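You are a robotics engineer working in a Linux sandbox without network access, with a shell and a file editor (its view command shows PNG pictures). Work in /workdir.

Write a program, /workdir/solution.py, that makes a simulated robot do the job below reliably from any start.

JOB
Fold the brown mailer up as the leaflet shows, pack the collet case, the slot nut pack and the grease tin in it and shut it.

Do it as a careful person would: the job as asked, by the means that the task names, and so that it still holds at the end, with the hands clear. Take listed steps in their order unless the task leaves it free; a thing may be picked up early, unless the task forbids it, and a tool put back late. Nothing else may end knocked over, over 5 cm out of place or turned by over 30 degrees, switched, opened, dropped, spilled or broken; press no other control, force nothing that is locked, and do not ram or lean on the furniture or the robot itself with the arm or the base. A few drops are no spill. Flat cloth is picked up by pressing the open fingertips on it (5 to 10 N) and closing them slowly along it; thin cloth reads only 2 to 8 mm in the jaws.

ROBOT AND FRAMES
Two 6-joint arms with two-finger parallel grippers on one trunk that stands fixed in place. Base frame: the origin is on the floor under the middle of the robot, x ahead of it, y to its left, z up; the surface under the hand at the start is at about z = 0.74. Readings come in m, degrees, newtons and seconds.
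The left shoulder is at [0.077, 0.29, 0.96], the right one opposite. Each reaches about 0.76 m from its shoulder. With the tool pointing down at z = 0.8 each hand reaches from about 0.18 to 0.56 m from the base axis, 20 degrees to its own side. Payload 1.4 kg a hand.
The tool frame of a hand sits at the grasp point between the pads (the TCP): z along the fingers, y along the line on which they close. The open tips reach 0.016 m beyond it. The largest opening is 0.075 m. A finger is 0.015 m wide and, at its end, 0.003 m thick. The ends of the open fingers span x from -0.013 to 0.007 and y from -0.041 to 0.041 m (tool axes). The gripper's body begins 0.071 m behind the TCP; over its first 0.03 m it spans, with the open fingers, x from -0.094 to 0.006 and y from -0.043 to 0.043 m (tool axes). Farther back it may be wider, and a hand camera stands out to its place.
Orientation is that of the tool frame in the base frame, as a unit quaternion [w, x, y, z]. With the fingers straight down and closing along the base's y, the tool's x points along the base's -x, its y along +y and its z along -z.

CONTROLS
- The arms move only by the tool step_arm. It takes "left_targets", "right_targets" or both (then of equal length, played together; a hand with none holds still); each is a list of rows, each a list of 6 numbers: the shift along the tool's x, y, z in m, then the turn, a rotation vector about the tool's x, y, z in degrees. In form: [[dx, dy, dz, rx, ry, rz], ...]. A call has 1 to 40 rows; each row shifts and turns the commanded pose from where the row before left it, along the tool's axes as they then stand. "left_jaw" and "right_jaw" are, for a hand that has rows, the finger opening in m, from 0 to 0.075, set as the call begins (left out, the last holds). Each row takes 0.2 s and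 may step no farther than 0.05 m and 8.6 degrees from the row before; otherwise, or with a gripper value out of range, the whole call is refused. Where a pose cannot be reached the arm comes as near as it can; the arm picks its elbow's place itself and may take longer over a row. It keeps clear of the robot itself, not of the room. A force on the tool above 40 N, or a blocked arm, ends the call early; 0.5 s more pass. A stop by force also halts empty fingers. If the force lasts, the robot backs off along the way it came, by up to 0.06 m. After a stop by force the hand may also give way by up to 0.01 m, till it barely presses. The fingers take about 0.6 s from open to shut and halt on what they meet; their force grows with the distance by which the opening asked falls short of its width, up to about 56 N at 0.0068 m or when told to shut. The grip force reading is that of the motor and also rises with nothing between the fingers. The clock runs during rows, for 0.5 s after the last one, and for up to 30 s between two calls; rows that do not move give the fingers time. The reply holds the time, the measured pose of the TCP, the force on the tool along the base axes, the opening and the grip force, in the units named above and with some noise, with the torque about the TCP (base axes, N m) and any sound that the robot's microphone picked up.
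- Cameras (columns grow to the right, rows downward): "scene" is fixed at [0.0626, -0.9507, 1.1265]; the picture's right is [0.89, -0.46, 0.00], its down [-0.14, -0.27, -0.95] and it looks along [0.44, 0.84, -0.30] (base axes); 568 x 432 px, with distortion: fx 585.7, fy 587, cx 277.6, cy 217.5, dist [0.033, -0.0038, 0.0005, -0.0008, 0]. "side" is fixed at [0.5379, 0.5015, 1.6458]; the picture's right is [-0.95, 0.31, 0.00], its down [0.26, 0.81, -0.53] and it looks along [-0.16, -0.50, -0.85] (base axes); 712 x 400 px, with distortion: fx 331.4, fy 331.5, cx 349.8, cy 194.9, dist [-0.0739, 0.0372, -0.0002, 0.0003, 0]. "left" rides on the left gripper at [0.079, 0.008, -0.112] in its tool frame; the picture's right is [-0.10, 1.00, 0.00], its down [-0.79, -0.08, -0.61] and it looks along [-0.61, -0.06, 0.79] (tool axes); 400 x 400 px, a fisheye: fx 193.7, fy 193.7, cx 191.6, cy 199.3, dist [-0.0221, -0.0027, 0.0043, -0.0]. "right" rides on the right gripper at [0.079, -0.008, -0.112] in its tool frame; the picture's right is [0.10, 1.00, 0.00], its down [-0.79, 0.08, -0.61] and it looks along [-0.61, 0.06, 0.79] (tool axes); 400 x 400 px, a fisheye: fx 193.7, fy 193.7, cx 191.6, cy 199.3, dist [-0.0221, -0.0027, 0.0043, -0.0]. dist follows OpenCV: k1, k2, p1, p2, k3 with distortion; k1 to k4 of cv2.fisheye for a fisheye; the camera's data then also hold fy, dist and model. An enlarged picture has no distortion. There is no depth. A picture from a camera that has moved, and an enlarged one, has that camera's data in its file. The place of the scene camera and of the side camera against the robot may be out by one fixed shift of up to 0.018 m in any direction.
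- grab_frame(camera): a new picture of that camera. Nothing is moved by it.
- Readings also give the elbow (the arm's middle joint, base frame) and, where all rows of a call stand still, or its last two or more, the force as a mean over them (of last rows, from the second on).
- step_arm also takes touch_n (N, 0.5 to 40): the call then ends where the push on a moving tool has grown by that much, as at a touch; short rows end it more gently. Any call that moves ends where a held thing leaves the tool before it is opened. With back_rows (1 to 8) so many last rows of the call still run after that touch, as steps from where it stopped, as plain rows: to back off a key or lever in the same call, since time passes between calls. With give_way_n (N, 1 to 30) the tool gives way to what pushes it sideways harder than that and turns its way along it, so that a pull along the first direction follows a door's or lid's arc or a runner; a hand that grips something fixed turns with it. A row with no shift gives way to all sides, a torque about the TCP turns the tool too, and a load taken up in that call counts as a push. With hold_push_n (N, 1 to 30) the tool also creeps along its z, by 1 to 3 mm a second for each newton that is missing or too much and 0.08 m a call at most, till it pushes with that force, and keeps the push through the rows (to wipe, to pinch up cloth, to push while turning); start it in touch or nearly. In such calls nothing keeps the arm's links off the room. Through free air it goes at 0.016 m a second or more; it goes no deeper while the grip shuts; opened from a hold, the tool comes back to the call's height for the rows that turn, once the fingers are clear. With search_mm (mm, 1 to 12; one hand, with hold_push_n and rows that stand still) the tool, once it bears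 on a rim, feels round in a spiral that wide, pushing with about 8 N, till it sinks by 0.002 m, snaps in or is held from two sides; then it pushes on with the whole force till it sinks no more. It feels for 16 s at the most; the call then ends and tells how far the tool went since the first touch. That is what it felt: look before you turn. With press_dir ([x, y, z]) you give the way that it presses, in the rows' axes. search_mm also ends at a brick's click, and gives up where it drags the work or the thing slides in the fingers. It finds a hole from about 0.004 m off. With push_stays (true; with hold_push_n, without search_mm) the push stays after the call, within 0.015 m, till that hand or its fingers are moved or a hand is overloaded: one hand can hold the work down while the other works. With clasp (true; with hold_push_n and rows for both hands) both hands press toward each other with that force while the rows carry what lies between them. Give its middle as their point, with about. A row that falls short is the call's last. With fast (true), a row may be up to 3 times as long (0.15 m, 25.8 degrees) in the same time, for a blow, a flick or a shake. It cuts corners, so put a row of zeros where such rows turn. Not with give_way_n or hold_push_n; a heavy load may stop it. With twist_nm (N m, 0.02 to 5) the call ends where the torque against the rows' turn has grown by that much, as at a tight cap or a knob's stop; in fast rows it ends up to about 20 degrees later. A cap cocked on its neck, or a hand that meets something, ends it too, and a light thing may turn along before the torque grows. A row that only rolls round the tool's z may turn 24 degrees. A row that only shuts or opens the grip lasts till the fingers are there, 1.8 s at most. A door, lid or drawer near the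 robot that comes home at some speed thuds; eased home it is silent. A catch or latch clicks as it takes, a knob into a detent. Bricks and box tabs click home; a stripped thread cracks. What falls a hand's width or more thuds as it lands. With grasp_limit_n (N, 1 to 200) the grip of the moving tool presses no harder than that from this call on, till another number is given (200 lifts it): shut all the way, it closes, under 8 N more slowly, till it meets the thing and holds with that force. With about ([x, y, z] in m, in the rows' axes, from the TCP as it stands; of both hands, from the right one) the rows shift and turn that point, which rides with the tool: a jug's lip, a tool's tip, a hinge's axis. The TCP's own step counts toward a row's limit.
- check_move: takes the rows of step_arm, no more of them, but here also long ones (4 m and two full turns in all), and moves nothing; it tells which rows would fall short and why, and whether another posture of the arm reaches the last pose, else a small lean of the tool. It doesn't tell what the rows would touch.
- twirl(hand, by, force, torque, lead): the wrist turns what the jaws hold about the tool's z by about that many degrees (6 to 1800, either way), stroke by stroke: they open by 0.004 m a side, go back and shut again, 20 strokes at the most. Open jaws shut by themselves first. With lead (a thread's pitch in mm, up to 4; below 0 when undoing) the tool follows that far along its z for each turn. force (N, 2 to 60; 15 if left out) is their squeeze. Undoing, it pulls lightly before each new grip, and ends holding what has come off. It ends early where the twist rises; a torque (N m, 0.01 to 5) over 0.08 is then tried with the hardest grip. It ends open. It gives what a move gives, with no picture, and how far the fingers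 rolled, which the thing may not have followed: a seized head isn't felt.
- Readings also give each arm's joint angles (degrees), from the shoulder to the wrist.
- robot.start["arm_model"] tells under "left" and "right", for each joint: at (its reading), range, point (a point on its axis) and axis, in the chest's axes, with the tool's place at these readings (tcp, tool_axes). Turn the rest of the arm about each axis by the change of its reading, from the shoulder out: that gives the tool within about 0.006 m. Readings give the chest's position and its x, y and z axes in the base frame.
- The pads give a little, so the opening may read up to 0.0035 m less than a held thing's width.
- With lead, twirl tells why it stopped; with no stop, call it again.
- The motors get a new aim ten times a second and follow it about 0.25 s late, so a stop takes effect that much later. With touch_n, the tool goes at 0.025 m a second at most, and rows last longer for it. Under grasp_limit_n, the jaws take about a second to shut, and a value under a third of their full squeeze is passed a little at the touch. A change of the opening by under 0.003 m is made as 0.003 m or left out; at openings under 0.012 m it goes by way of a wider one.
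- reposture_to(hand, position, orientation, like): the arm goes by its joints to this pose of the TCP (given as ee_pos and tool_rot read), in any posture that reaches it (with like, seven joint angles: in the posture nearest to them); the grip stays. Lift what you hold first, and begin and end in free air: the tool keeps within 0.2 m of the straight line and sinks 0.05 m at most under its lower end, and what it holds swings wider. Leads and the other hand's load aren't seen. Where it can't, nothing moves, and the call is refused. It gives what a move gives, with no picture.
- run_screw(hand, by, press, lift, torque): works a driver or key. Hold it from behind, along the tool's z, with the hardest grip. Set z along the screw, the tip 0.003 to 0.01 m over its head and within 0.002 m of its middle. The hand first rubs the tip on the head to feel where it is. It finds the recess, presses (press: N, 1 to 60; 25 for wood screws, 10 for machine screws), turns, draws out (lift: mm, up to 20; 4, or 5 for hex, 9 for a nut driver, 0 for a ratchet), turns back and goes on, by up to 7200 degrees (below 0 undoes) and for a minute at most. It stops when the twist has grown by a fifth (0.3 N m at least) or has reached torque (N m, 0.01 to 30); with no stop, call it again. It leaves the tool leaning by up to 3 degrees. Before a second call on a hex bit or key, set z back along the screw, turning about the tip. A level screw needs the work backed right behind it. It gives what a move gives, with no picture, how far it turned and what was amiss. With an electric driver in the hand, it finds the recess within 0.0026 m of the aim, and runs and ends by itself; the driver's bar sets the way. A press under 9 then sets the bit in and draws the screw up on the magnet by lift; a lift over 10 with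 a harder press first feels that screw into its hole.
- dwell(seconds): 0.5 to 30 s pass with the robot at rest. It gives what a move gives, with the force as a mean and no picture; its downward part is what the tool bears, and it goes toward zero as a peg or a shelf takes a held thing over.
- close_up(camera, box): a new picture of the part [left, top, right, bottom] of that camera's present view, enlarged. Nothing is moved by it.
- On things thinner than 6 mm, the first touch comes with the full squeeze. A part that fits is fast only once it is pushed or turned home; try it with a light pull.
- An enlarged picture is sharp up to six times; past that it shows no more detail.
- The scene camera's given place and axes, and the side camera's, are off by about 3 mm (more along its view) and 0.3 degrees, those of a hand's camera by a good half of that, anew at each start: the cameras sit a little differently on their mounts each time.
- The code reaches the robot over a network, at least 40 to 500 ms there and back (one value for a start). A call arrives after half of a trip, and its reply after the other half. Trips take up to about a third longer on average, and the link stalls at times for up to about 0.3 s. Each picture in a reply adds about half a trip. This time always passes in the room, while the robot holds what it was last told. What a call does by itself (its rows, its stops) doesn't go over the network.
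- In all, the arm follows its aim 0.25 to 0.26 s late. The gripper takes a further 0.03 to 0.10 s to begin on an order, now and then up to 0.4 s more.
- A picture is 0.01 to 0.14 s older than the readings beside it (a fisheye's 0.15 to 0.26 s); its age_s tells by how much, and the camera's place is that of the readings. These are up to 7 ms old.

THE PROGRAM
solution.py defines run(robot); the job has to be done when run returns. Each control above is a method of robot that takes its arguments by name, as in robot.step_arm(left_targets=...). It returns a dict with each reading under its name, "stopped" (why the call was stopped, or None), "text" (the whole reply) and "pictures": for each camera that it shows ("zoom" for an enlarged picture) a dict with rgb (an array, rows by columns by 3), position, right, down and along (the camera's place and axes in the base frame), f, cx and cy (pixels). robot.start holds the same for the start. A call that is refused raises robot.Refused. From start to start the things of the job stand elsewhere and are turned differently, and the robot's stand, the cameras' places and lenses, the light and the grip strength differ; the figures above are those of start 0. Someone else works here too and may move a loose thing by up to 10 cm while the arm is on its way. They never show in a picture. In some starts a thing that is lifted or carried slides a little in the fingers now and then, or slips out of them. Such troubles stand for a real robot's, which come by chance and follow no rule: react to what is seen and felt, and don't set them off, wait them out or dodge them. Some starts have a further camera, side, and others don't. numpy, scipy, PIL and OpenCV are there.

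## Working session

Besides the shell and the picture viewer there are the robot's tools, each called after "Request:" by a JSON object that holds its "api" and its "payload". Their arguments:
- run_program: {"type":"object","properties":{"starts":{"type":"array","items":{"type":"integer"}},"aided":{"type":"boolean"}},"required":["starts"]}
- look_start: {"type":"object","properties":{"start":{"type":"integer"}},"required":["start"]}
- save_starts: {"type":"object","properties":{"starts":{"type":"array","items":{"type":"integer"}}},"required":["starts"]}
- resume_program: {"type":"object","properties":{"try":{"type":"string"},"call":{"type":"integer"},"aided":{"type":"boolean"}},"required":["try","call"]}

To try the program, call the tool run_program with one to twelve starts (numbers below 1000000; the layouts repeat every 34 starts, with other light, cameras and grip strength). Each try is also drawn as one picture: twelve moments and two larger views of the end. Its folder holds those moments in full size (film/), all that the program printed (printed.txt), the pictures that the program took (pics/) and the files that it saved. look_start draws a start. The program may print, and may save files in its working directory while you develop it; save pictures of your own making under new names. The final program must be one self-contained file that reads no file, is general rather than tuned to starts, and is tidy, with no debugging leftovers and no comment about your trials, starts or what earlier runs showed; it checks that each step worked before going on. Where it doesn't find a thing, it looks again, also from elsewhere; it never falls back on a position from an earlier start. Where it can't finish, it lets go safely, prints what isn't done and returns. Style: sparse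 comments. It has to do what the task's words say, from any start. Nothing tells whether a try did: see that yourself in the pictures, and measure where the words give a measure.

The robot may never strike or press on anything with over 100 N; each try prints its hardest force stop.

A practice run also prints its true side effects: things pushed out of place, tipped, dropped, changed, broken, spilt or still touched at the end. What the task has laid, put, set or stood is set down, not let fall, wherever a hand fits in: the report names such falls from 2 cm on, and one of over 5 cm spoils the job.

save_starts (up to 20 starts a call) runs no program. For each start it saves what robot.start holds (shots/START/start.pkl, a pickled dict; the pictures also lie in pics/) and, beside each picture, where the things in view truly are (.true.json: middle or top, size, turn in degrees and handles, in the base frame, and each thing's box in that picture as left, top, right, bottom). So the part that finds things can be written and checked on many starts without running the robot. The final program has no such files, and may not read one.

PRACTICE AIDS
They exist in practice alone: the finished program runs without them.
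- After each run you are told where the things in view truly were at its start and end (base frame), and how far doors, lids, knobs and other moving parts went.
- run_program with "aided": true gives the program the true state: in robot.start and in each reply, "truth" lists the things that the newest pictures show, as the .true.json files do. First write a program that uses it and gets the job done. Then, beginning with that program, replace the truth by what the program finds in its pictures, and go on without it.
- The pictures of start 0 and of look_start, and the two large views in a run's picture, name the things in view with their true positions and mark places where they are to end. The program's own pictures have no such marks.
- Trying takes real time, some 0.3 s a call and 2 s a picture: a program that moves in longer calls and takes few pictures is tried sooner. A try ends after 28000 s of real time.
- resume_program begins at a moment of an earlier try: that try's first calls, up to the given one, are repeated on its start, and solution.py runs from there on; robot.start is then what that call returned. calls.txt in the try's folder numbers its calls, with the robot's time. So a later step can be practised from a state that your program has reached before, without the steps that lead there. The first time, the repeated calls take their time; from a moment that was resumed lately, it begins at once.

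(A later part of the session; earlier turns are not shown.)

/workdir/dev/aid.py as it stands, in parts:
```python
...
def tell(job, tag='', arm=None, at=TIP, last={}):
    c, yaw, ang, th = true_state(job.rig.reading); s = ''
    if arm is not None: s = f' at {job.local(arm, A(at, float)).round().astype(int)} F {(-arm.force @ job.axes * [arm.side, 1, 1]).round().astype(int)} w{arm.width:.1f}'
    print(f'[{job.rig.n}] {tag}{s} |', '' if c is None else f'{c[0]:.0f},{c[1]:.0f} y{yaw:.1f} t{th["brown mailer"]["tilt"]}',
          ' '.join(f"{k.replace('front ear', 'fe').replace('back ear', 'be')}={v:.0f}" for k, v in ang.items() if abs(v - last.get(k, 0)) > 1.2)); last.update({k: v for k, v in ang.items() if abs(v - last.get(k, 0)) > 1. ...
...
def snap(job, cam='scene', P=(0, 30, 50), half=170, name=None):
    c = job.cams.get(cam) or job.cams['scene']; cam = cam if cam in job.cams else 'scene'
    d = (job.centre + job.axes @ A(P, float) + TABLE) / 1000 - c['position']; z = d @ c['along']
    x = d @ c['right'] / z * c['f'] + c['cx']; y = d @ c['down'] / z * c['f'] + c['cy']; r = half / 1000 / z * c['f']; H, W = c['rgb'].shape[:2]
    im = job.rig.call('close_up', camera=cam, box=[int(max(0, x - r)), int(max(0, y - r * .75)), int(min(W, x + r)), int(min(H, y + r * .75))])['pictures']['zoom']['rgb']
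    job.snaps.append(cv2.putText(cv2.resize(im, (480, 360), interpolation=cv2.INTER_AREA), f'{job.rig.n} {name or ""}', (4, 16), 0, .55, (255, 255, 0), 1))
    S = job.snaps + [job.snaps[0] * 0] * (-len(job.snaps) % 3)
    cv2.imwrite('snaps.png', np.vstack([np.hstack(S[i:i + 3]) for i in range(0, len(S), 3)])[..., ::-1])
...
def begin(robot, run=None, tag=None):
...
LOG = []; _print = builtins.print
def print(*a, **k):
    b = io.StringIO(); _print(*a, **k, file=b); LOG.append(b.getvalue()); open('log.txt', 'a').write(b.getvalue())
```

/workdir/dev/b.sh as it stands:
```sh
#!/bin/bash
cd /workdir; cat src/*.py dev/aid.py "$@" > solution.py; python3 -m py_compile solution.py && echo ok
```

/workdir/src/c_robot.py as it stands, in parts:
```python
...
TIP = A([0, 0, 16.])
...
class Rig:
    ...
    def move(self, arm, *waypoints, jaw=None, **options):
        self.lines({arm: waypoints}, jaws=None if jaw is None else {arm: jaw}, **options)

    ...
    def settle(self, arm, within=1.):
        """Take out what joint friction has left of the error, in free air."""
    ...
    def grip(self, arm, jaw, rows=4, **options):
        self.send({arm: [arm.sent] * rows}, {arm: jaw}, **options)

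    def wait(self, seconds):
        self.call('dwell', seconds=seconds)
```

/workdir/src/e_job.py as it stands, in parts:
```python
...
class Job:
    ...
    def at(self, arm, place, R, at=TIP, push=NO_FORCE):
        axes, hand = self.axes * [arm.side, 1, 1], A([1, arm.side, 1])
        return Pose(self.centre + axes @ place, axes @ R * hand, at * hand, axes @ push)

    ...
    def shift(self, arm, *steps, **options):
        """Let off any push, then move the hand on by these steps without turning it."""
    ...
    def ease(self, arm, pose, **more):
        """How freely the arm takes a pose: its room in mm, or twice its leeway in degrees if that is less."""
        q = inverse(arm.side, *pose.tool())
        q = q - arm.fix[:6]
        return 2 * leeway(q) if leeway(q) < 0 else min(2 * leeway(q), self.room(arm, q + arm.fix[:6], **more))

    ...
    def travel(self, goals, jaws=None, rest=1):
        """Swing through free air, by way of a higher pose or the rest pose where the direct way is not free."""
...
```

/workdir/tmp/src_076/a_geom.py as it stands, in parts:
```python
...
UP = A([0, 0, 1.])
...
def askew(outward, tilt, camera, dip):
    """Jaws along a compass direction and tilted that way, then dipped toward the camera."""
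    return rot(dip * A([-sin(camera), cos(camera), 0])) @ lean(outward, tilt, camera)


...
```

```bash
cd /workdir && cat src/a_geom.py src/b_model.py src/c_robot.py
```

```text
"""Fold the roll-end mailer, pack the three things in it and shut it.

Lengths are in mm and angles in degrees; world z is 0 on the table top.
"""
import re
from contextlib import suppress

import cv2
import numpy as np
from scipy.ndimage import map_coordinates
from scipy.optimize import least_squares
from scipy.spatial.transform import Rotation

A = np.array
TABLE = A([0, 0, 740.])
UP = A([0, 0, 1.])


class Trouble(Exception):
    """A move or a step has gone wrong."""


# ---------------------------------------------------------------- geometry
def sin(a):
    return np.sin(np.radians(a))


def cos(a):
    return np.cos(np.radians(a))


def unit(v):
    return A(v, float) / np.linalg.norm(v)


def wrap(a):
    return (a + 180) % 360 - 180


def rot(v):
    return cv2.Rodrigues(np.radians(A(v, float)))[0]


def rotvec(R):
    return np.degrees(Rotation.from_matrix(R).as_rotvec())


def Rx(a):
    return rot([a, 0, 0])


def Ry(a):
    return rot([0, a, 0])


def Rz(a):
    return rot([0, 0, a])


def aim(z, x):
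    """Tool orientation with the fingers along z and the camera toward x."""
    z = unit(z)
    x = unit(x - z * np.dot(x, z))
    return np.c_[x, np.cross(z, x), z]


# ---------------------------------------------------------------- arm kinematics
LEFT, RIGHT = 1, -1
DOWN = np.diag([-1., 1, -1])
FLANGE = A([[0, 0, 1.], [0, 1, 0], [-1, 0, 0]])
WRIST = A([44, 0, 166.5])
LOW = A([-148, -88, 2, -88, 2, -118.])
HIGH = A([173, 118, 175, 88, 178, 118.])
STIFFNESS = A([80, 80, 80, 10, 10, 10.]) * 1000 * np.pi / 180


def forward(side, q):
    """Tool place and orientation, and a point and the axis of each joint."""
    p = A([60, 300 * side, 220.])
    points, axes = [p], [-side * UP]
    R = Rz(-side * q[0])
    for link, bend in (((20, 0, 0), q[1]), ((0, 0, 264), q[2] - 90), ((245, 0, 60), q[3])):
        p = p + R @ link
        points.append(p)
        axes.append(R[:, 1])
        R = R @ Ry(bend)
    p = p + R[:, 0] * 74
    axes.append(side * R[:, 2])
    R = R @ Rz(side * (q[4] - 90))
    axes.append(-side * R[:, 0])
    R = R @ Rx(-side * q[5]) @ FLANGE
    return p + R @ WRIST, R, A(points + [p, p]), A(axes)


def inverse(side, p, R):
    """Joint angles for a tool pose; out of reach, the third is below its range."""
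    w = p - R @ WRIST - [60, 300 * side, 220]
    turn = np.degrees(np.arctan2(w[1], w[0]))
    M = Rz(-turn) @ R @ FLANGE.T
    pitch = np.arctan2(-M[2, 0], M[0, 0])
    r, z = np.hypot(w[0], w[1]) - 20 - 74 * np.cos(pitch), w[2] + 74 * np.sin(pitch)
    upper, lower = 264, np.hypot(245, 60)
    c = (r * r + z * z - upper ** 2 - lower ** 2) / (2 * upper * lower)
    elbow = np.arccos(np.clip(c, -1, 1))
    q2 = np.arctan2(r, z) - np.arctan2(lower * np.sin(elbow), upper + lower * np.cos(elbow))
    q3 = elbow + np.arctan2(60, 245)
    q = np.degrees([0, q2, q3, pitch - q2 - q3 + np.pi / 2, np.pi / 2 + side * np.arcsin(np.clip(M[1, 0], -1, 1)),
                    -side * np.arctan2(-M[1, 2], M[1, 1])])
    q[0] = -side * turn
    if c > 1:
        q[2] = -100 * (c - 1)
    return q


def leeway(q):
    """Degrees left to the nearest joint limit or to the stretched arm."""
    return min((q - LOW).min(), (HIGH - q).min(), q[2] - 24)


def hull(side, q, jaw):
    """Centres and radii of spheres that cover the fingers, the gripper, its camera and the wrist."""
    p, R, points, axes = forward(side, q)
    half = A([(0, jaw / 2, 10, 8), (-18, jaw / 2 + 4, -8, 10), (-45, jaw / 2 + 5, -26, 12), (-82, 34, -62, 22), (-10, 32, -70, 18)])
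    hand = np.vstack([half, half * (1, -1, 1, 1), (81, 8 * side, -122, 26), (-44, 0, -125, 36)])
    wrist = points[4], points[4] + side * axes[4] * 80, points[3], (2 * points[3] + points[2]) / 3
    return np.vstack([p + hand[:, :3] @ R.T, wrist]), np.r_[hand[:, 3], 42, 38, 48, 36]


def lean(toward, tilt, camera):
    """Fingers down, the wrist tilted toward one compass angle and the camera turned toward another."""
    return rot(tilt * A([-sin(toward), cos(toward), 0])) @ Rz(camera + 180) @ DOWN


def askew(outward, tilt, camera, dip):
    """Jaws along a compass direction and tilted that way, then dipped toward the camera."""
    return rot(dip * A([-sin(camera), cos(camera), 0])) @ lean(outward, tilt, camera)


def fingertip(R, way, jaw):
    """Lower corner of the pad of that finger which lies toward `way`."""
    return A([6, np.sign(R[:, 1] @ way) * jaw / 2, 16])


# ---------------------------------------------------------------- the mailer
# Its frame: u along the length, v toward the lid, z up. L is the end with u < 0.
def _mirror(outline):
    return [(-u, v) for u, v in outline[::-1]]


def _both(outline):
    return outline + _mirror(outline)


def _panels():
    ear = [(90, 57), (136.5, 57), (140, 60.5), (140, 88.5), (115.5, 102.6), (90, 105)]
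    wing = [(82, 108.5), (95, 111), (104, 118), (114, 131), (125.8, 154), (125.8, 189), (82, 204.5)]
    panels = {
        'base': (None, (0, 0), (0, 1), _both([(93.2, -54), (93.2, 54)])),
        'front': ('base', (0, -54), (0, -1), _both([(90, -106.6), (90, -54)])),
        'back': ('base', (0, 54), (0, 1), _both([(90, 54), (90, 107.1)])),
        'lid': ('back', (0, 107.1), (0, 1), _both([(82, 107.1), (82, 211.7)])),
        'tuck': ('lid', (0, 211.7), (0, 1), _both([(77.3, 211.7), (77.3, 240), (74, 248), (68, 254.5), (56, 257.3)]))}
    for end, s in (('L', -1), ('R', 1)):
        for name, parent, crease, outline in (
                ('front ear', 'front', 90, [(u, -v) for u, v in ear[::-1]]),
                ('back ear', 'back', 90, ear),
                ('wing', 'lid', 82, wing),
                ('outer', 'base', 93.2, [(93.2, -55.3), (146.3, -55.3), (146.3, 55.3), (93.2, 55.3)]),
                ('top', 'outer' + end, 146.3, [(146.3, -52), (153.1, -51.6), (153.1, 51.6), (146.3, 52)]),
                ('inner', 'top' + end, 153.1, [(153.1, -51.6), (204.2, -48.3), (204.2, 48.3), (153.1, 51.6)])):
            panels[name + end] = parent, (crease * s, 0), (s, 0), outline if s > 0 else _mirror(outline)
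    return panels


# name: parent, point on the crease, way from the crease to the free edge, outline
PANELS = _panels()
NAMES = list(PANELS)
CREASES = NAMES[1:]
HALF = 1.5


def panel_frames(angles):
    """Rotation and shift that take each panel's flat (u, v, 0) into the mailer's frame."""
    frames = {'base': (np.eye(3), UP * HALF)}
    for name in CREASES:
        parent, (u, v), (du, dv), _ = PANELS[name]
        R, t = frames[parent]
        turn, p = rot(A([dv, -du, 0]) * angles.get(name, 0.)), A([u, v, 0.])
        frames[name] = R @ turn, t + R @ (p - turn @ p)
    return frames


# ---------------------------------------------------------------- the arms
BACKLASH = A([.16, .04, 0, .03, .08, .03])
SAG = A([0, .04, .085, .34, .3, 0]) * 9.8e-3
BENCH = A([380, 0, 0.])
TIP = A([0, 0, 16.])
NO_FORCE = np.zeros(3)


def true_pose(side, q, way, fix):
    """Where the tool is at joint readings q; fix holds the offsets of the joints and of the base."""
    p, R, points, axes = forward(side, q)
    weight = np.zeros(6)
    for centre, kg, last in (((points[1] + points[2]) / 2, 1.5, 2), ((points[2] + points[3]) / 2, 1., 3),
                             (points[4], .8, 4), (p - R @ [30, 0, 90], .6, 6)):
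        lever = centre - points[:last]
        weight[:last] += kg * (axes[:last, 1] * lever[:, 0] - axes[:last, 0] * lever[:, 1])
    p, R = forward(side, q + fix[:6] + SAG * weight - BACKLASH * way)[:2]
    tilt = rot(fix[9:12])
    return BENCH + tilt @ (p - BENCH) + fix[6:9], tilt @ R


class Arm:
    """One arm: its calibration, its joint friction and the pose last commanded."""

    def __init__(self, name, side, reading):
        self.name, self.side = name, side
        self.fix = np.zeros(18)
        self.lag = {1: A([.22, .55, .55, .3, .55, .43]), -1: A([.22, 1.05, .3, .65, .38, .5])}
        self.way = np.zeros(6)
        self.read(reading)
        (p, R), picture = self.shown, reading['pictures'][name]
        self.mount = R.T @ (A(picture['position']) * 1000 - TABLE - p), R.T @ np.c_[picture['right'], picture['down'], picture['along']]
        self.jaw, self.adrift = self.width, False
        self.reset()

    def read(self, reading):
        w, x, y, z = reading[self.name + '_tool_rot']
        self.shown = A(reading[self.name + '_ee_pos']) * 1000 - TABLE, Rotation.from_quat([x, y, z, w]).as_matrix()
        self.q = inverse(self.side, *self.shown)
        self.width = reading[self.name + '_width'] * 1000
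        self.force = A(reading.get(self.name + '_mean force', reading[self.name + '_wrist_force']))

    def reset(self):
        self.sent, self.goal, self.trim = self.shown, self.q, np.zeros(6)
        self.push = NO_FORCE

    def pose(self, q=None):
        return true_pose(self.side, self.q if q is None else q, self.way, self.fix)

    def point(self, at=TIP):
        p, R = self.pose()
        return p + R @ at

    def solve(self, p, R):
        """Joint readings at which the tool truly has this pose."""
        pa, Ra = p, R
        for _ in range(3):
            q = inverse(self.side, pa, Ra)
            pt, Rt = self.pose(q)
            pa, Ra = pa + p - pt, R @ Rt.T @ Ra
        return inverse(self.side, pa, Ra)

    def row(self, q, at=TIP, push=NO_FORCE):
        """Command that brings the joints to q against their friction, while the tool point pushes."""
        step = q - self.goal
        turned = (abs(step) > .06) & (np.sign(step) != self.way)
        self.way = np.where(turned, np.sign(step), self.way)
        self.trim = np.where(turned, 0, self.trim)
        self.goal, self.push = q, push
        p, R, points, axes = forward(self.side, q)
        load = np.cross(axes, p + R @ at - points) @ push / STIFFNESS
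        lead = np.where(self.way > 0, self.lag[1], self.lag[-1]) * self.way
        return forward(self.side, np.clip(q + load + lead + self.trim, LOW - 1, HIGH + 1))[:2]

    def learn_lag(self):
        """After a move through free air, see how far each joint trails its command."""
        behind = (inverse(self.side, *self.sent) - self.q) * self.way
        for way, lag in self.lag.items():
            lag += np.where(self.way == way, np.clip(behind - lag, -.6, .6) * .25, 0)


class Pose:
    """The tool point `at` (tool axes) at `place` with orientation R, pushing with `push` newtons."""

    def __init__(self, place, R, at=TIP, push=NO_FORCE):
        self.place, self.R, self.at, self.push = A(place, float), R, A(at, float), A(push, float)

    def tool(self):
        return self.place - self.R @ self.at, self.R


class Rig:
    """Both arms, moved along true world poses."""

    def __init__(self, robot):
        self.robot = robot
        self.left, self.right = Arm('left', LEFT, robot.start), Arm('right', RIGHT, robot.start)
        self.arms = self.left, self.right
        self.reading = robot.start
        self.clicks = 0

    def call(self, control, **arguments):
        reply = getattr(self.robot, control)(**arguments)
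        if 'left_ee_pos' in reply:
            self.reading = reply
            self.clicks += sum(line.count('click') for line in reply['text'].split('\n') if 'heard' in line)
            for arm in self.arms:
                arm.read(reply)
        return reply

    def send(self, poses, jaws=None, **options):
        """Play lists of commanded poses, one list for each arm."""
        poses = {arm: list(seq) for arm, seq in poses.items()}
        count = max(map(len, poses.values()))
        rows, path = {arm: [] for arm in poses}, {arm: [arm.sent] for arm in poses}
        for i in range(count):
            steps = {arm: (path[arm][-1], seq[min(i, len(seq) - 1)]) for arm, seq in poses.items()}
            n = max(1 + int(max(np.linalg.norm(p - p0) / 48, np.linalg.norm(rotvec(R0.T @ R)) / 8.3))
                    for (p0, R0), (p, R) in steps.values())
            for arm, ((p0, R0), (p, R)) in steps.items():
                turn = rotvec(R0.T @ R) / n
                for k in range(1, n + 1):
                    rows[arm].append(np.r_[path[arm][-1][1].T @ (p - p0) / n / 1000, turn].tolist())
                    path[arm].append((p0 + (p - p0) * k / n, R0 @ rot(turn * k)))
        for arm, jaw in (jaws or {}).items():
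            arm.jaw = float(np.clip(jaw, 0, 75))
            options[arm.name + '_jaw'] = arm.jaw / 1000
        for first in range(0, max(map(len, rows.values())), 40):
            targets = {arm.name + '_targets': seq[first:first + 40] for arm, seq in rows.items()}
            reply = self.call('step_arm', **targets, **options)
            short = re.search(r'out of reach.*?row (\d+)', reply['text'])
            if reply['stopped'] or short:
                for arm in poses:
                    arm.reset()
                    arm.adrift = True
                    if not reply['stopped']:
                        arm.sent = path[arm][first + int(short[1]) - 1]
                raise Trouble(reply['stopped'] or 'a pose is out of reach')
        for arm in poses:
            arm.sent = path[arm][-1]
        for arm in poses:
            if np.linalg.norm(arm.pose(arm.goal)[0] - arm.pose()[0]) > 25 + 6 * np.linalg.norm(arm.push):
                arm.adrift = True
                raise Trouble(f'the {arm.name} hand is not where it was sent')

    def lines(self, paths, speed=100, jaws=None, rest=1, **options):
        """Straight lines through each arm's waypoints, in step, at `speed` mm a second."""
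        rows = {arm: [] for arm in paths}
        last = {arm: (*arm.pose(arm.goal), arm.push) for arm in paths}
        for goals in zip(*paths.values()):
            legs, n = {}, 1
            for arm, goal in zip(paths, goals):
                p0, R0, push0 = last[arm]
                start, turn = p0 + R0 @ goal.at, rotvec(R0.T @ goal.R)
                legs[arm], last[arm] = (goal, start, R0, turn, push0), (*goal.tool(), goal.push)
                n = max(n, 1 + int(max(np.linalg.norm(goal.place - start) / (speed * .2),
                                       np.linalg.norm(turn) / min(6, 2 + speed / 25),
                                       np.linalg.norm(goal.push - push0) / (.8 + .25 * np.linalg.norm(push0)))))
            for arm, (goal, start, R0, turn, push0) in legs.items():
                for s in np.arange(1, n + 1) / n:
                    R = R0 @ rot(turn * s)
                    q = arm.solve(start + (goal.place - start) * s - R @ goal.at, R)
                    if min((q - LOW).min(), (HIGH - q).min()) < -4:
                        raise Trouble(f'the {arm.name} arm cannot reach')
                    rows[arm].append(arm.row(q, goal.at, push0 + (goal.push - push0) * s))
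        self.send({arm: seq + seq[-1:] * rest for arm, seq in rows.items()}, jaws, **options)

    def move(self, arm, *waypoints, jaw=None, **options):
        self.lines({arm: waypoints}, jaws=None if jaw is None else {arm: jaw}, **options)

    def swing(self, goals, jaws=None, rest=1):
        """Joint-wise move through free air to one pose for each arm."""
        def rows(arm):
            q0, (p, R) = arm.goal, goals[arm].tool()
            q1 = arm.solve(p, R)
            n = 1 + int(max(abs(q1 - q0).max() / 7, np.linalg.norm(p - arm.pose(q0)[0]) / 35))
            way = [arm.row(q0 + (q1 - q0) * s) for s in np.arange(1, n + 1) / n]
            return way + way[-1:] * rest

        self.send({arm: rows(arm) for arm in goals}, jaws)
        for arm in goals:
            if arm.adrift and np.linalg.norm(arm.force) < 15:
                self.resync(arm)
                self.send({arm: rows(arm)})

    def resync(self, arm):
        """After a stop the robot's command is only roughly known: set it outright, in free air."""
        p, R = arm.shown
        x, y, z, w = Rotation.from_matrix(R).as_quat()
        with suppress(self.robot.Refused):
            reply = self.call('reposture_to', hand=arm.name, position=((p + TABLE + UP * 8) / 1000).tolist(),
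                              orientation=[w, x, y, z], like=np.insert(arm.q, 2, 0).tolist())
            arm.reset()
            if not reply['stopped']:
                arm.sent, arm.adrift = (p + UP * 8, R), False

    def settle(self, arm, within=1.):
        """Take out what joint friction has left of the error, in free air."""
        for _ in range(3):
            goal = arm.goal
            error = goal - arm.q
            if np.linalg.norm(arm.pose(goal)[0] - arm.pose()[0]) < within or abs(error).max() > 3:
                return
            short = np.sign(error) == arm.way
            arm.trim = arm.trim + np.where(short, error, 0)
            arm.goal = np.where(short | (abs(error) < .12), goal, arm.q)
            self.send({arm: [arm.row(goal)] * 2})

    def grip(self, arm, jaw, rows=4, **options):
        self.send({arm: [arm.sent] * rows}, {arm: jaw}, **options)

    def wait(self, seconds):
        self.call('dwell', seconds=seconds)
```

```bash
cd /workdir && cat src/e_job.py src/h_pack.py src/i_close.py src/j_main.py
```

```text
# ---------------------------------------------------------------- the job: where things are, and looking at them
# Poses near the mailer are written for the left hand in the mailer's frame and mirrored for the right.
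CORNER = A([6, 0, 16.])
ALONG = A([1, 0, 0.])
MIDDLE = A([0, 45, 0.])
END = {LEFT: 'L', RIGHT: 'R'}
SIGHTS = ((180, 30, -90, 380), (-90, 25, -90, 360), (225, 45, 300, 340), (170, 55, 250, 330), (180, 50, 180, 330),
          (150, 40, 170, 330), (200, 12, 200, 290), (-90, 35, 180, 340), (-20, 20, -90, 280), (200, 25, 320, 300))


def flat(x, y, yaw):
    return np.r_[x, y, yaw, np.zeros(len(CREASES))]


class Job:
    def __init__(self, robot):
        self.rig = Rig(robot)
        self.arms = self.left, self.right = self.rig.arms
        self.views = [View(arm, robot.start['pictures'][arm.name]) for arm in self.arms]
        self.things = [Thing('collet case', 'blue', (64, 42, 20), (49, -3), -10), Thing('slot nut pack', 'white', (56, 38, 22), (-51, -5), 10),
                       Thing('grease tin', 'red', (44, 44, 19), (-2, -12), 0)]
        self.bench, self.stations, self.slips = None, (), []
        self.locate(flat(380, 0, -90))

    def locate(self, state):
        self.state, self.centre, self.axes = np.r_[state[:2], wrap(state[2]), state[3:]], A([*state[:2], 0]), Rz(state[2])
        self.angles = dict(zip(CREASES, state[3:]))
        points = rims(state)[0]
        self.raised = points[points[:, 2] > 10]

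    def other(self, arm):
        return self.right if arm is self.left else self.left

    def at(self, arm, place, R, at=TIP, push=NO_FORCE):
        axes, hand = self.axes * [arm.side, 1, 1], A([1, arm.side, 1])
        return Pose(self.centre + axes @ place, axes @ R * hand, at * hand, axes @ push)

    def local(self, arm, at=TIP):
        return (arm.point(at * A([1, arm.side, 1])) - self.centre) @ self.axes * [arm.side, 1, 1]

    def on_panel(self, arm, name, angles, place, R, at=TIP, push=NO_FORCE, upright=False):
        """A pose given in the flat frame of a panel; an upright hand does not turn with the panel."""
        turn, shift = panel_frames(angles)[name]
        return self.at(arm, turn @ place + shift, R if upright else turn @ R, at, turn @ push)

    def shift(self, arm, *steps, **options):
        """Let off any push, then move the hand on by these steps without turning it."""
        p, R = arm.pose(arm.goal)
        places = p + R @ TIP + np.cumsum([(0, 0, 0), *steps], 0) * [arm.side, 1, 1] @ self.axes.T
        if arm.push.any():
            with suppress(Trouble):
                self.rig.move(arm, Pose(places[0], R), rest=0)
        self.rig.move(arm, *(Pose(place, R) for place in places[1:]), **options)

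    def room(self, arm, q, jaw=75, floor=-20, things=()):
        """Least distance of the hand from the room, the robot's mounting plate, raised panels and things."""
        centres, radii = hull(arm.side, q, jaw)
        x, _, z = centres.T
        plate = np.hypot(np.maximum(x - 150, 0), np.maximum(abs(z - 130) - 35, 0))
        gap = np.minimum.reduce([self.bench.room(centres), np.r_[plate[:-4], 4 * [999]], z - floor])
        for points in (self.raised, *(thing.points() for thing in things)):
            if len(points):
                gap = np.minimum(gap, np.linalg.norm(centres[:, None] - points, axis=2).min(1))
        return (gap - radii).min()

    def ease(self, arm, pose, **more):
        """How freely the arm takes a pose: its room in mm, or twice its leeway in degrees if that is less."""
        q = inverse(arm.side, *pose.tool())
        q = q - arm.fix[:6]
        return 2 * leeway(q) if leeway(q) < 0 else min(2 * leeway(q), self.room(arm, q + arm.fix[:6], **more))

    def rest(self, arm):
        return Pose((300, 330 * arm.side, 205), lean(180, 0, 180))

    def travel(self, goals, jaws=None, rest=1):
        """Swing through free air, by way of a higher pose or the rest pose where the direct way is not free."""
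        def lack(arm, *poses):
            joints = [arm.goal + arm.fix[:6], *(inverse(arm.side, *pose.tool()) for pose in poses)]
            rooms = [self.room(arm, q, floor=25) for a, b in zip(joints, joints[1:]) for q in np.linspace(a, b, 9)]
            return max(0, min(rooms[0] - 3, rooms[-1] - 3, 20) - min(rooms), *(-leeway(q) - 4 for q in joints[1:-1]))

        for arm, goal in goals.items():
            p, R = arm.pose(arm.goal)
            up, over, home = Pose(p + UP * 50, R, np.zeros(3)), Pose(goal.place + UP * 50, goal.R, goal.at), self.rest(arm)
            ways = (), (up,), (over,), (up, over), (home,), (up, home), (home, over), (up, home, over)
            way = next((way for way in ways if not lack(arm, *way, goal)), None)
            for pose in min(ways, key=lambda way: lack(arm, *way, goal)) if way is None else way:
                self.rig.swing({arm: pose})
        self.rig.swing(goals, jaws, rest)

    def look(self, arm):
        return View(arm, self.rig.call('grab_frame', camera=arm.name)['pictures'][arm.name])

    def sight(self, arm, target, toward, tilt, camera, distance):
        """A pose from which the hand's camera sees the target above its fingers."""
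        R = Rz(-90) * [arm.side, 1, 1] @ lean(toward, tilt, camera) * [1, arm.side, 1]
        return Pose(target, R, arm.mount[0] + A([-.39, 0, .92]) * distance)

    def tour(self, arm):
        """Views of the flat mailer from as many postures of one arm as the room allows."""
        target, views = np.clip(self.centre + self.axes @ MIDDLE, (330, -50, 0), (430, 120, 0)), []
        for sight in SIGHTS:
            poses = (self.sight(arm, target + step, *sight) for step in ((0, 0, 0), (-40, 0, 0), (40, 0, 0), (0, 60, 0), (-40, 60, 0), (-80, 30, 0)))
            pose = next((pose for pose in poses if self.ease(arm, pose, floor=40) > 18 and self.clear_of_leaflet(arm, pose)), None)
            if pose:
                with suppress(Trouble):
                    self.travel({arm: pose}, rest=2)
                    arm.learn_lag()
                    views.append(self.look(arm))
        self.travel({arm: self.rest(arm)})
        return views

    def look_from_both_sides(self, nearer=0):
        middle, poses = np.clip(self.centre + self.axes @ MIDDLE, (370, -60, 0), (450, 140, 0)), {}
        for arm in self.arms:
            R = askew(90 * arm.side, 30, 180, 8)
            choice = [Pose(middle + (x - nearer, arm.side * 205, 190), R) for x in (25, 0, -25, -50, -75, -100)]
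            poses[arm] = max(choice, key=lambda pose: min(self.ease(arm, pose), 20))
        self.travel(poses, {arm: 75 for arm in poses}, rest=2)
        return [self.look(arm) for arm in poses]

    def survey(self):
        """Find the bench and the mailer, and calibrate both arms on the flat mailer."""
        self.bench = Bench(self.views)
        for tries_left in (2, 1, 0):
            self.locate(find_flat_mailer(self.views))
            self.travel({arm: self.rest(arm) for arm in self.arms}, {arm: 75 for arm in self.arms})
            self.views += self.tour(self.left) + self.tour(self.right) + self.look_from_both_sides()
            state = self.state.copy()
            good = calibrate(self.views, state)
            tell(self, f'good {[int(view in good) for view in self.views]}')
            # The last look of the left hand agrees only if the mailer has lain still all along.
            if min(sum(view.arm is arm for view in good) for arm in self.arms) > 3 and (self.views[-2] in good or not tries_left):
                self.locate(state)
                self.bench = Bench(self.views)
                return
            for arm in self.arms:
                arm.fix = np.zeros(18)
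            self.views = self.look_from_both_sides(40)
        raise Trouble('the flat mailer is not seen well enough to calibrate the arms')

    def clear_of_leaflet(self, arm, pose):
        centres, radii = hull(arm.side, inverse(arm.side, *pose.tool()), 75)
        return (self.bench.room(centres) - radii).min() > 50

    def inspect(self, changed=None):
        """Look from both sides and fit the mailer; `changed` gives the expected angle and its spread for creases just worked."""
        before, guess, spread = self.state, self.state.copy(), np.r_[8, 8, 4, np.full(len(CREASES), 2.)]
        for name, (angle, doubt) in (changed or {}).items():
            guess[3 + CREASES.index(name)], spread[3 + CREASES.index(name)] = angle, doubt
        self.locate(guess)
        for nearer in (0, 50, 25):
            try:
                self.views = self.look_from_both_sides(nearer)
            except Trouble as trouble:
                print(f'looking at the mailer: {trouble}')
                self.back_off()
                continue
            for start, doubt in self.hunches(guess, spread):
                state, wrong = fit_mailer(self.views, start, doubt, np.r_[start[:3], before[3:]])
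                tell(self, f'fit {wrong:.3f}') if wrong > .008 else 0
                if wrong < .015:
                    return self.locate(state)
        self.locate(before)
        raise Trouble('the mailer does not look as it should')

    def hunches(self, guess, spread):
        """Where to start fitting the mailer, and how freely: as expected first, then ever farther afield."""
        yield guess, spread
        if abs(guess[3:]).max() < 30:
            yield np.r_[find_flat_mailer(self.views)[:3], guess[3:]], np.maximum(spread, 4)
        yield guess, np.r_[48, 48, 24, spread[3:]]
        yield guess, np.r_[24, 24, 12, np.where(spread[3:] > 0, np.maximum(2 * spread[3:], 12), 0)]

    def back_off(self):
        """Let go and draw both hands out of the work."""
        for arm in sorted(self.arms, key=lambda arm: np.linalg.norm(arm.push)):
            arm.goal, arm.push = arm.q, NO_FORCE
            if arm.point()[2] < 170 or self.room(arm, arm.q) < 10:
                with suppress(Trouble):
                    self.rig.send({arm: [arm.row(arm.q)] * 4}, {arm: arm.width + 16})
                place, R = arm.point(), arm.pose()[1]
                back, out = -45 * R[:, 2], A([0, 50 * arm.side, 0])
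                ways = [[Pose(place + step, R), Pose(place + step + UP * 60, R)] for step in (back, back / 2 + UP * 20, out + UP * 20, out + 30 * ALONG)]
                with suppress(Trouble):
                    self.rig.move(arm, *max(ways, key=lambda way: min(self.ease(arm, way[1]), self.ease(arm, way[0]) + 20, 15)), speed=60)
            arm.adrift = True

    def attempt(self, what, step, expected, done, tries=3, needed=True):
        """Do a step and look at the mailer, again if need be, until the step's result shows."""
        for _ in range(tries):
            if done():
                return
            try:
                step()
            except Trouble as trouble:
                print(f'{what}: {trouble}')
                self.back_off()
            self.inspect(expected)
        if needed and not done():
            raise Trouble(f'{what} failed')


# ---------------------------------------------------------------- packing
class Packer(Folder):
    def over_berth(self, thing, height, u=None, back=0, push=0):
        R = self.axes @ Ry(thing.tilt) @ askew(180, 0, -90, DIP)
        place = self.centre + self.axes @ (thing.berth[0] if u is None else u, thing.berth[1] - back, height)
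        return Pose(place, R, self.grasp(thing, place, 0, DIP).at, -push * UP)

    def stow(self, thing):
        """Fetch a thing and set it down in its berth."""
        held = self.pick_up(thing, (DIP,), self.arms, 45)
        if not held:
            return self.park(thing, self.work_area, self.work_area)
        rig, arm, floor = self.rig, held[0], 3 + thing.size[1] / 2 * abs(sin(thing.tilt))
        try:
            self.travel({arm: self.over_berth(thing, 50, -190 * arm.side, 12)})
            self.carry(arm, thing, self.over_berth(thing, 78, -160 * arm.side, 12), self.over_berth(thing, 76, back=12),
                       self.over_berth(thing, 62, back=3), self.over_berth(thing, 40), speed=70)
        except Trouble as trouble:
            print(f'carrying the {thing.name}: {trouble}')
            with suppress(Trouble):
                rig.move(arm, self.over_berth(thing, 80, -190 * arm.side, 12), speed=60)
            self.put_down(arm, thing, DIP)
            return self.find(thing, arm)
        with suppress(Trouble):
            rig.settle(arm)
            rig.move(arm, self.over_berth(thing, floor + 10), speed=50, rest=0)
            rig.move(arm, self.over_berth(thing, floor), self.over_berth(thing, floor, push=3), speed=25)
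        tell(self, 'down', arm, self.over_berth(thing, 0).at * [1, arm.side, 1])
        rig.move(arm, self.over_berth(thing, floor), jaw=thing.size[1] + 6, rest=3)
        rig.move(arm, self.over_berth(thing, 40), self.over_berth(thing, 70, back=8), speed=60, rest=0)
        rig.move(arm, self.over_berth(thing, 90, -190 * arm.side, 20))
        thing.place = None

    def pack(self):
        for thing in self.things:
            self.attempt(f'packing the {thing.name}', lambda: self.stow(thing), None, lambda: thing.place is None, 5)
            tell(self, str(where(self)))


# ---------------------------------------------------------------- shutting
class Closer(Packer):
    def both(self, pose, *stages, **options):
        return self.rig.lines({arm: [pose(arm, *stage) for stage in stages] for arm in self.rig.arms}, **options)

    def on_lid(self, arm, lid, push=0., gap=0, draw=0., along=50, u=30):
        """Fingertips on the outside of the lid."""
        return self.on_panel(arm, 'lid', {'back': 90, 'lid': lid}, (u, 107 + along, -4 - gap), lean(165, 42, 175), CORNER, A([0, draw, push]), True)

    def on_flap(self, lid, tuck, push=0., gap=0, draw=0.):
        """The left fingertips on the outside of the tuck flap, as square to it as the wrist allows."""
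        R = Rx(np.clip(lid + tuck - 90, -22, 42)) @ lean(180, np.interp(tuck, (0, 50), (36, 24)), 180)
        return self.on_panel(self.left, 'tuck', {'back': 90, 'lid': lid, 'tuck': tuck}, (-35, 246, -2.5 - gap + .5 * push), R, CORNER, A([0, draw, push]), True)

    def shim(self, arm, out=0, height=0, push=0):
        """Shut fingers laid across the top of a side wall, under the wing."""
        return self.at(arm, (-85 - out, -40, 59.5 + height), aim(Rz(15) @ Ry(22) @ ALONG, A([0, -1, 0])), TIP - UP * 9, -push * UP)

    def tuck_wings(self):
        """Each hand pinches a wing, turns it in and tips the lid, which comes to rest on the right fingers."""
        rig, (L, R), back, start = self.rig, self.rig.arms, self.angles['back'], self.angles.get('lid', 0)

        def pose(arm, lid, wing, draw=0, out=0, aside=0, skew=54):
            way = A([cos(skew), -sin(skew), 0])
            pose = self.on_panel(arm, 'wingL', {'back': back, 'lid': lid, 'wingL': wing}, (-108, 180, -aside) - unit((1, -1, 0)) * out, aim(way, A([0, -1, 0])))
            pose.push += self.axes @ Rx(lid) @ A([0, -.9, -.6]) * draw
            return pose

        def let_go(arm):
            rig.move(arm, pose(arm, 40, 87), jaw=18, rest=3)
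            rig.move(arm, pose(arm, 39, 87, 0, 30, 0, 58), pose(arm, 25, 80, 0, 45, 50, 62), speed=60)

        self.travel({arm: pose(arm, start, 0, 0, 60) for arm in rig.arms}, {arm: 36 for arm in rig.arms})
        self.both(pose, (start, 0), speed=60)
        for arm in rig.arms:
            rig.settle(arm)
        self.both(pose, (start, 0), jaws={arm: 0 for arm in rig.arms}, rest=4)
        tell(self, 'pinched', L)
        tell(self, 'pinched', R)
        self.both(pose, (start, 30), (3, 60), (6, 91, .6), speed=60)
        tell(self, 'over', L)
        self.both(pose, (14, 91, 1), (41, 91, 1), speed=40)
        tell(self, 'tipped', L)
        rig.wait(4)
        rig.lines({R: [pose(R, 41, 90, 2)], L: [pose(L, 40, 88)]}, speed=40)
        let_go(L)
        rig.swing({L: self.at(L, (-150, -10, 190), lean(172, 40, 180), CORNER)}, {L: 0})
        rig.move(L, self.on_flap(38, 0, 0, 22), self.on_flap(38, 0), speed=60, rest=0)
        rig.lines({R: [pose(R, 41, 88)], L: [self.on_flap(41, 2, 1.8)]}, speed=25)
        let_go(R)
        tell(self, 'off', L, CORNER)
        rig.swing({R: self.shim(R, 70, 40)}, {R: 0})
        rig.move(R, self.shim(R, 30, 4), speed=60)
        rig.settle(R)
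        rig.move(R, self.shim(R, 0, 3), self.shim(R), self.shim(R, 0, 0, 6), speed=30)
        tell(self, 'shim', R, TIP - UP * 9)

    def tuck_flap(self):
        """Bend the flap against the shim, then hold it bent while the other hand presses the lid down."""
        rig, (L, R) = self.rig, self.rig.arms

        def through(*steps):
            for step in steps:
                rig.move(L, self.on_flap(*step), speed=35)
                tell(self, f'{step} {np.round((self.on_flap(*step).place - self.centre) @ self.axes)}', L, CORNER)

        through((51, 2, 3), (51, 12, 6.2, 0, .8), (51, 25, 6.5, 0, .8), (51, 40, 6.5, 0, .5), (51, 70, 6.2), (51, 82, 5.7, 0, .6))
        rig.move(R, self.shim(R), self.shim(R, 5, 3), self.shim(R, 50, 10), speed=40)
        tell(self, 'unshim', L, CORNER)
        rig.swing({R: self.at(R, (-150, 40, 125), lean(165, 42, 175), CORNER)})
        rig.move(R, self.on_lid(R, 50, 0, 20), self.on_lid(R, 50), speed=60)
        for lid, tuck, press in ((52, 86, 3), (53, 100, 5), (55, 111, 6), (62, 111, 6.5), (68, 108, 6.5), (72, 105, 6.5)):
            rig.lines({L: [self.on_flap(lid, tuck, 5.5)], R: [self.on_lid(R, lid, press, 0, 1)]}, speed=30)
            tell(self, f'{lid} {tuck}', L, CORNER)
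        rig.move(L, self.on_flap(72, 103), self.on_flap(66, 100, 0, 25), self.on_flap(60, 90, 0, 60), speed=40)
        tell(self, 'off', R, CORNER)
        for step in ((80, 8), (90, 12), (90, 20)):
            rig.move(R, self.on_lid(R, *step), speed=30)
            tell(self, f'{step}', R, CORNER)
        rig.wait(8)
        rig.move(R, self.on_lid(R, 90), self.on_lid(R, 90, 0, 50), speed=30)
        tell(self, 'off')

    def shut(self):
        self.tuck_wings()
        self.tuck_flap()
        self.inspect({'lid': (90, 8), 'tuck': (90, 20), 'wingL': (90, 0), 'wingR': (90, 0)})


def run(robot):
    job = Closer(robot)
    steps = {'finding the mailer': job.survey, 'bringing it into place': job.arrange, 'raising the front wall': job.fold_front,
             'raising the back wall': job.fold_back, 'folding the ears in': job.fold_ears, 'rolling the side walls in': job.fold_sides,
             'packing the things': job.pack, 'shutting the lid': job.shut}
    try:
        for what, step in list(steps.items()):
            step()
            del steps[what]
        print('The mailer is folded, packed and shut.')
    except (Trouble, robot.Refused) as trouble:
        print(f'Stopped: {trouble}. Not done: {", ".join(steps)}.')
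        with suppress(Trouble, robot.Refused):
            job.back_off()
```

View /workdir/runs/083_start41/snaps.png

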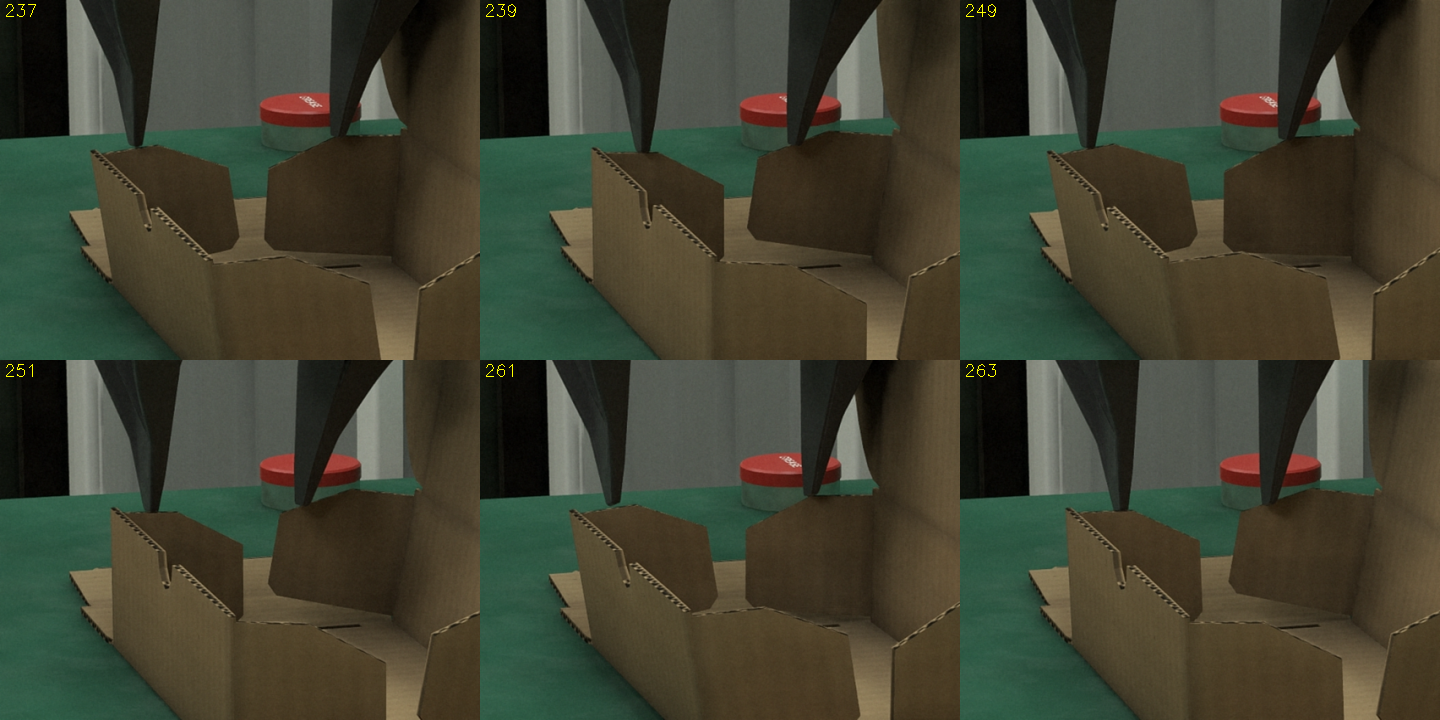

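```bash
cd /workdir && cat > dev/x6.py <<'EOF'
def run(robot):
    job = begin(robot, '076_start41', 'e'); L, R = job.arms; rig = job.rig; arm = L
    tell(job, 'start')
    for v, z0, limit, dip in ((3, 16, 8, 38), (8, 16, 8, 38), (8, 16, 4, 38), (8, 16, 16, 38), (-2, 16, 8, 38)):
        def pose(height, push=0): return job.at(arm, (-93, v, height), askew(180, 0, -90, dip), TIP, -push * UP)
        print('---', v, z0, limit, dip, job.ease(arm, pose(14)))
        try:
            job.travel({arm: pose(75)}, {arm: 44}); rig.move(arm, pose(z0), speed=60); rig.settle(arm); tell(job, 'over', arm)
            rig.move(arm, pose(z0), jaw=0, rest=8, grasp_limit_n=limit); tell(job, f'shut {rig.reading["left_gripper_force"]}', arm)
            rig.move(arm, pose(z0 - 3, 4), pose(7, 9), speed=25, rest=2); tell(job, f'down {rig.reading["left_gripper_force"]}', arm); snap(job, 'scene', (-90, 0, 40), 90)
            rig.wait(5); tell(job, 'waited', arm)
            job.shift(arm, UP); rig.grip(arm, 40, 3, grasp_limit_n=200); job.shift(arm, UP * 60, speed=60); tell(job, 'off', arm)
        except Trouble as t: print('trouble', t)
    _print(''.join(LOG))
EOF
dev/b.sh dev/x6.py
```

```text
ok
```

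Request:
{"api": "resume_program", "payload": {"try": "076_start41", "call": 228, "aided": true}}

```text
start 41: the program ran to its end; ended at 593 s after 65 calls; force stops 0; side effects: none; picture: runs/084_start41/film.png
truly, at the start (base frame, m): brown mailer middle [0.259, 0.145, 0.741], turned -93.0 degrees; collet case middle [0.298, -0.142, 0.75], turned 0.0 degrees; brown mailer inside top [0.263, 0.145, 0.743], turned -93.0 degrees; slot nut pack middle [0.473, -0.068, 0.751], turned -118.0 degrees; grease tin middle [0.419, 0.348, 0.749], turned -87.0 degrees; brown mailer right inner wall middle [0.25, -0.034, 0.741], turned to 0.0 degrees (shut 90.0, open 0.0); brown mailer right wall top middle [0.251, -0.005, 0.741], turned to 0.0 degrees (shut 90.0, open 0.0); brown mailer right outer wall middle [0.253, 0.025, 0.741], turned to -0.0 degrees (shut 90.0, open 0.0); brown mailer right back ear middle [0.332, 0.028, 0.741], turned to 0.0 degrees (shut 90.0, open 0.0); brown mailer right front ear middle [0.174, 0.036, 0.741], turned to -0.0 degrees (shut 90.0, open 0.0); brown mailer left outer wall middle [0.265, 0.265, 0.741], turned to -0.0 degrees (shut 90.0, open 0.0); brown mailer left wall top middle [0.267, 0.295, 0.741], turned to 0.0 degrees (shut 90.0, open 0.0); brown mailer left back ear middle [0.344, 0.254, 0.741], turned to 0.0 degrees (shut 90.0, open 0.0); brown mailer left inner wall middle [0.269, 0.324, 0.741], turned to 0.0 degrees (shut 90.0, open 0.0); brown mailer right lid wing middle [0.414, 0.036, 0.741], turned to 0.0 degrees (shut 90.0, open 0.0); brown mailer left front ear middle [0.186, 0.263, 0.741], turned to -0.0 degrees (shut 90.0, open 0.0)
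truly, at the end (base frame, m): brown mailer middle [0.387, 0.129, 0.741], turned -87.0 degrees; collet case middle [0.242, -0.215, 0.75], turned 69.0 degrees; brown mailer inside top [0.391, 0.13, 0.743], turned -87.0 degrees; slot nut pack middle [0.236, -0.357, 0.751], turned -113.0 degrees; grease tin middle [0.467, 0.458, 0.749], turned -88.0 degrees; brown mailer left front ear middle [0.347, 0.219, 0.77], turned to 84.6 degrees (shut 90.0, open 0.0); brown mailer left back ear middle [0.417, 0.225, 0.77], turned to 80.6 degrees (shut 90.0, open 0.0); brown mailer left outer wall middle [0.379, 0.249, 0.742], turned to 0.2 degrees (shut 90.0, open 0.0); brown mailer left lid wing middle [0.452, 0.235, 0.847], turned to 4.1 degrees (shut 90.0, open 0.0); brown mailer left wall top middle [0.378, 0.279, 0.742], turned to 0.2 degrees (shut 90.0, open 0.0); brown mailer left inner wall middle [0.376, 0.308, 0.742], turned to 0.0 degrees (shut 90.0, open 0.0); brown mailer front wall middle [0.329, 0.126, 0.767], turned to 81.9 degrees (shut 90.0, open 0.0); brown mailer back wall middle [0.445, 0.133, 0.768], turned to 79.7 degrees (shut 90.0, open 0.0); brown mailer lid middle [0.459, 0.134, 0.845], turned to 0.2 degrees (shut 90.0, open 0.0); brown mailer tuck flap middle [0.472, 0.134, 0.919], turned to 0.1 degrees (shut 90.0, open 0.0); brown mailer right lid wing middle [0.466, 0.033, 0.846], turned to -1.1 degrees (shut 90.0, open 0.0)
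truly, parts that move: brown mailer right inner wall turns from 90 (shut) to 0 (open) degrees: 0 at the start, 0 to 0 on the way, 0 at the end; brown mailer right wall top turns from 90 (shut) to 0 (open) degrees: 0 at the start, 0 to 0.2 on the way, 0.2 at the end; brown mailer right outer wall turns from 90 (shut) to 0 (open) degrees: -0 at the start, -0 to 0.6 on the way, 0.6 at the end; brown mailer right back ear turns from 90 (shut) to 0 (open) degrees: 0 at the start, 0 to 82 on the way, 81.7 at the end; brown mailer right front ear turns from 90 (shut) to 0 (open) degrees: -0 at the start, -0 to 83.6 on the way, 83.3 at the end; brown mailer left outer wall turns from 90 (shut) to 0 (open) degrees: -0 at the start, -0 to 1.2 on the way, 0.2 at the end; brown mailer left wall top turns from 90 (shut) to 0 (open) degrees: 0 at the start, 0 to 0.2 on the way, 0.2 at the end; brown mailer left back ear turns from 90 (shut) to 0 (open) degrees: 0 at the start, 0 to 91 on the way, 80.6 at the end
[228] start | 393,128 y-88.1 t0 front=82 back=80 beL=80 wingL=5 feR=84 beR=82
--- 3 16 8 38 19.670325666188887
[234] over at [-93   1  15] F [ 0 -2  1] w44.0 | 393,128 y-87.6 t0 feL=84
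[235] shut 0.0 at [-94  -1  14] F [0 0 1] w10.0 | 393,128 y-87.6 t0 
[236] down 9.5 at [-95  -6   3] F [  0   2 -12] w2.7 | 387,133 y-87.3 t0 front=92 feL=90
[238] waited at [-95  -6   3] F [  0   1 -13] w2.7 | 387,133 y-87.3 t0 
[242] off at [-94   2  66] F [0 0 1] w39.7 | 388,133 y-87.2 t0 front=82 back=78 feL=85 beL=71
--- 8 16 8 38 22.0770361705612
[247] over at [-94   7  15] F [0 0 0] w43.5 | 388,133 y-87.2 t0 
[248] shut 0.0 at [-96   8  15] F [0 0 0] w10.0 | 388,133 y-87.6 t0 beL=84
[249] down 9.6 at [-96   0   3] F [ -1   1 -12] w2.7 | 388,132 y-87.3 t0 back=90 feL=88 beL=88
[251] waited at [-96   0   3] F [  0   2 -13] w2.7 | 388,132 y-87.3 t0 
[255] off at [-95   8  66] F [1 0 1] w39.7 | 388,132 y-87.5 t0 back=80 feL=85 beL=81
--- 8 16 4 38 22.0770361705612
[260] over at [-94  11  17] F [0 0 0] w43.7 | 388,132 y-87.5 t0 
[261] shut 0.9 at [-94  10  16] F [0 1 0] w10.8 | 388,132 y-87.5 t0 beL=86
[262] down 6.0 at [-96  -1   3] F [  1   2 -12] w3.0 | 387,132 y-86.0 t0 back=92 feL=87 beL=88
[264] waited at [-96  -1   3] F [  1   2 -12] w3.0 | 387,132 y-86.0 t0 
[268] off at [-95   6  66] F [0 0 0] w40.0 | 387,132 y-86.0 t0 back=80 feL=85 beL=81
--- 8 16 16 38 22.0770361705612
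[273] over at [-92   9  16] F [0 0 1] w44.0 | 387,132 y-86.0 t0 
[274] shut 0.0 at [-92  11  18] F [0 0 1] w7.0 | 387,131 y-86.1 t0 beL=91
[275] down 15.9 at [-93   9  12] F [  1   4 -20] w2.7 | 386,128 y-87.2 t0 back=82 beL=88
[277] waited at [-93   9  12] F [  1   4 -20] w2.7 | 386,128 y-87.3 t0 
[281] off at [-94   6  66] F [-1  1  1] w39.7 | 386,128 y-87.3 t0 back=80 feL=81 beL=81
--- -2 16 8 38 17.80416237502275
[285] over at [-92  -3  15] F [ 0 -1  0] w43.5 | 386,128 y-87.3 t0 
[286] shut 0.1 at [-93  -2  16] F [0 0 1] w9.2 | 386,128 y-87.3 t0 beL=82
[287] down 10.1 at [-93  -5   5] F [-1 -2 -7] w3.0 | 386,127 y-87.3 t1 front=89 back=89 feL=84 beL=84
[289] waited at [-94  -5   4] F [-1 -2 -6] w3.0 | 386,127 y-87.2 t1 
[293] off at [-94  -5  65] F [0 0 2] w40.0 | 387,129 y-86.5 t0 front=82 back=80 beL=81
```

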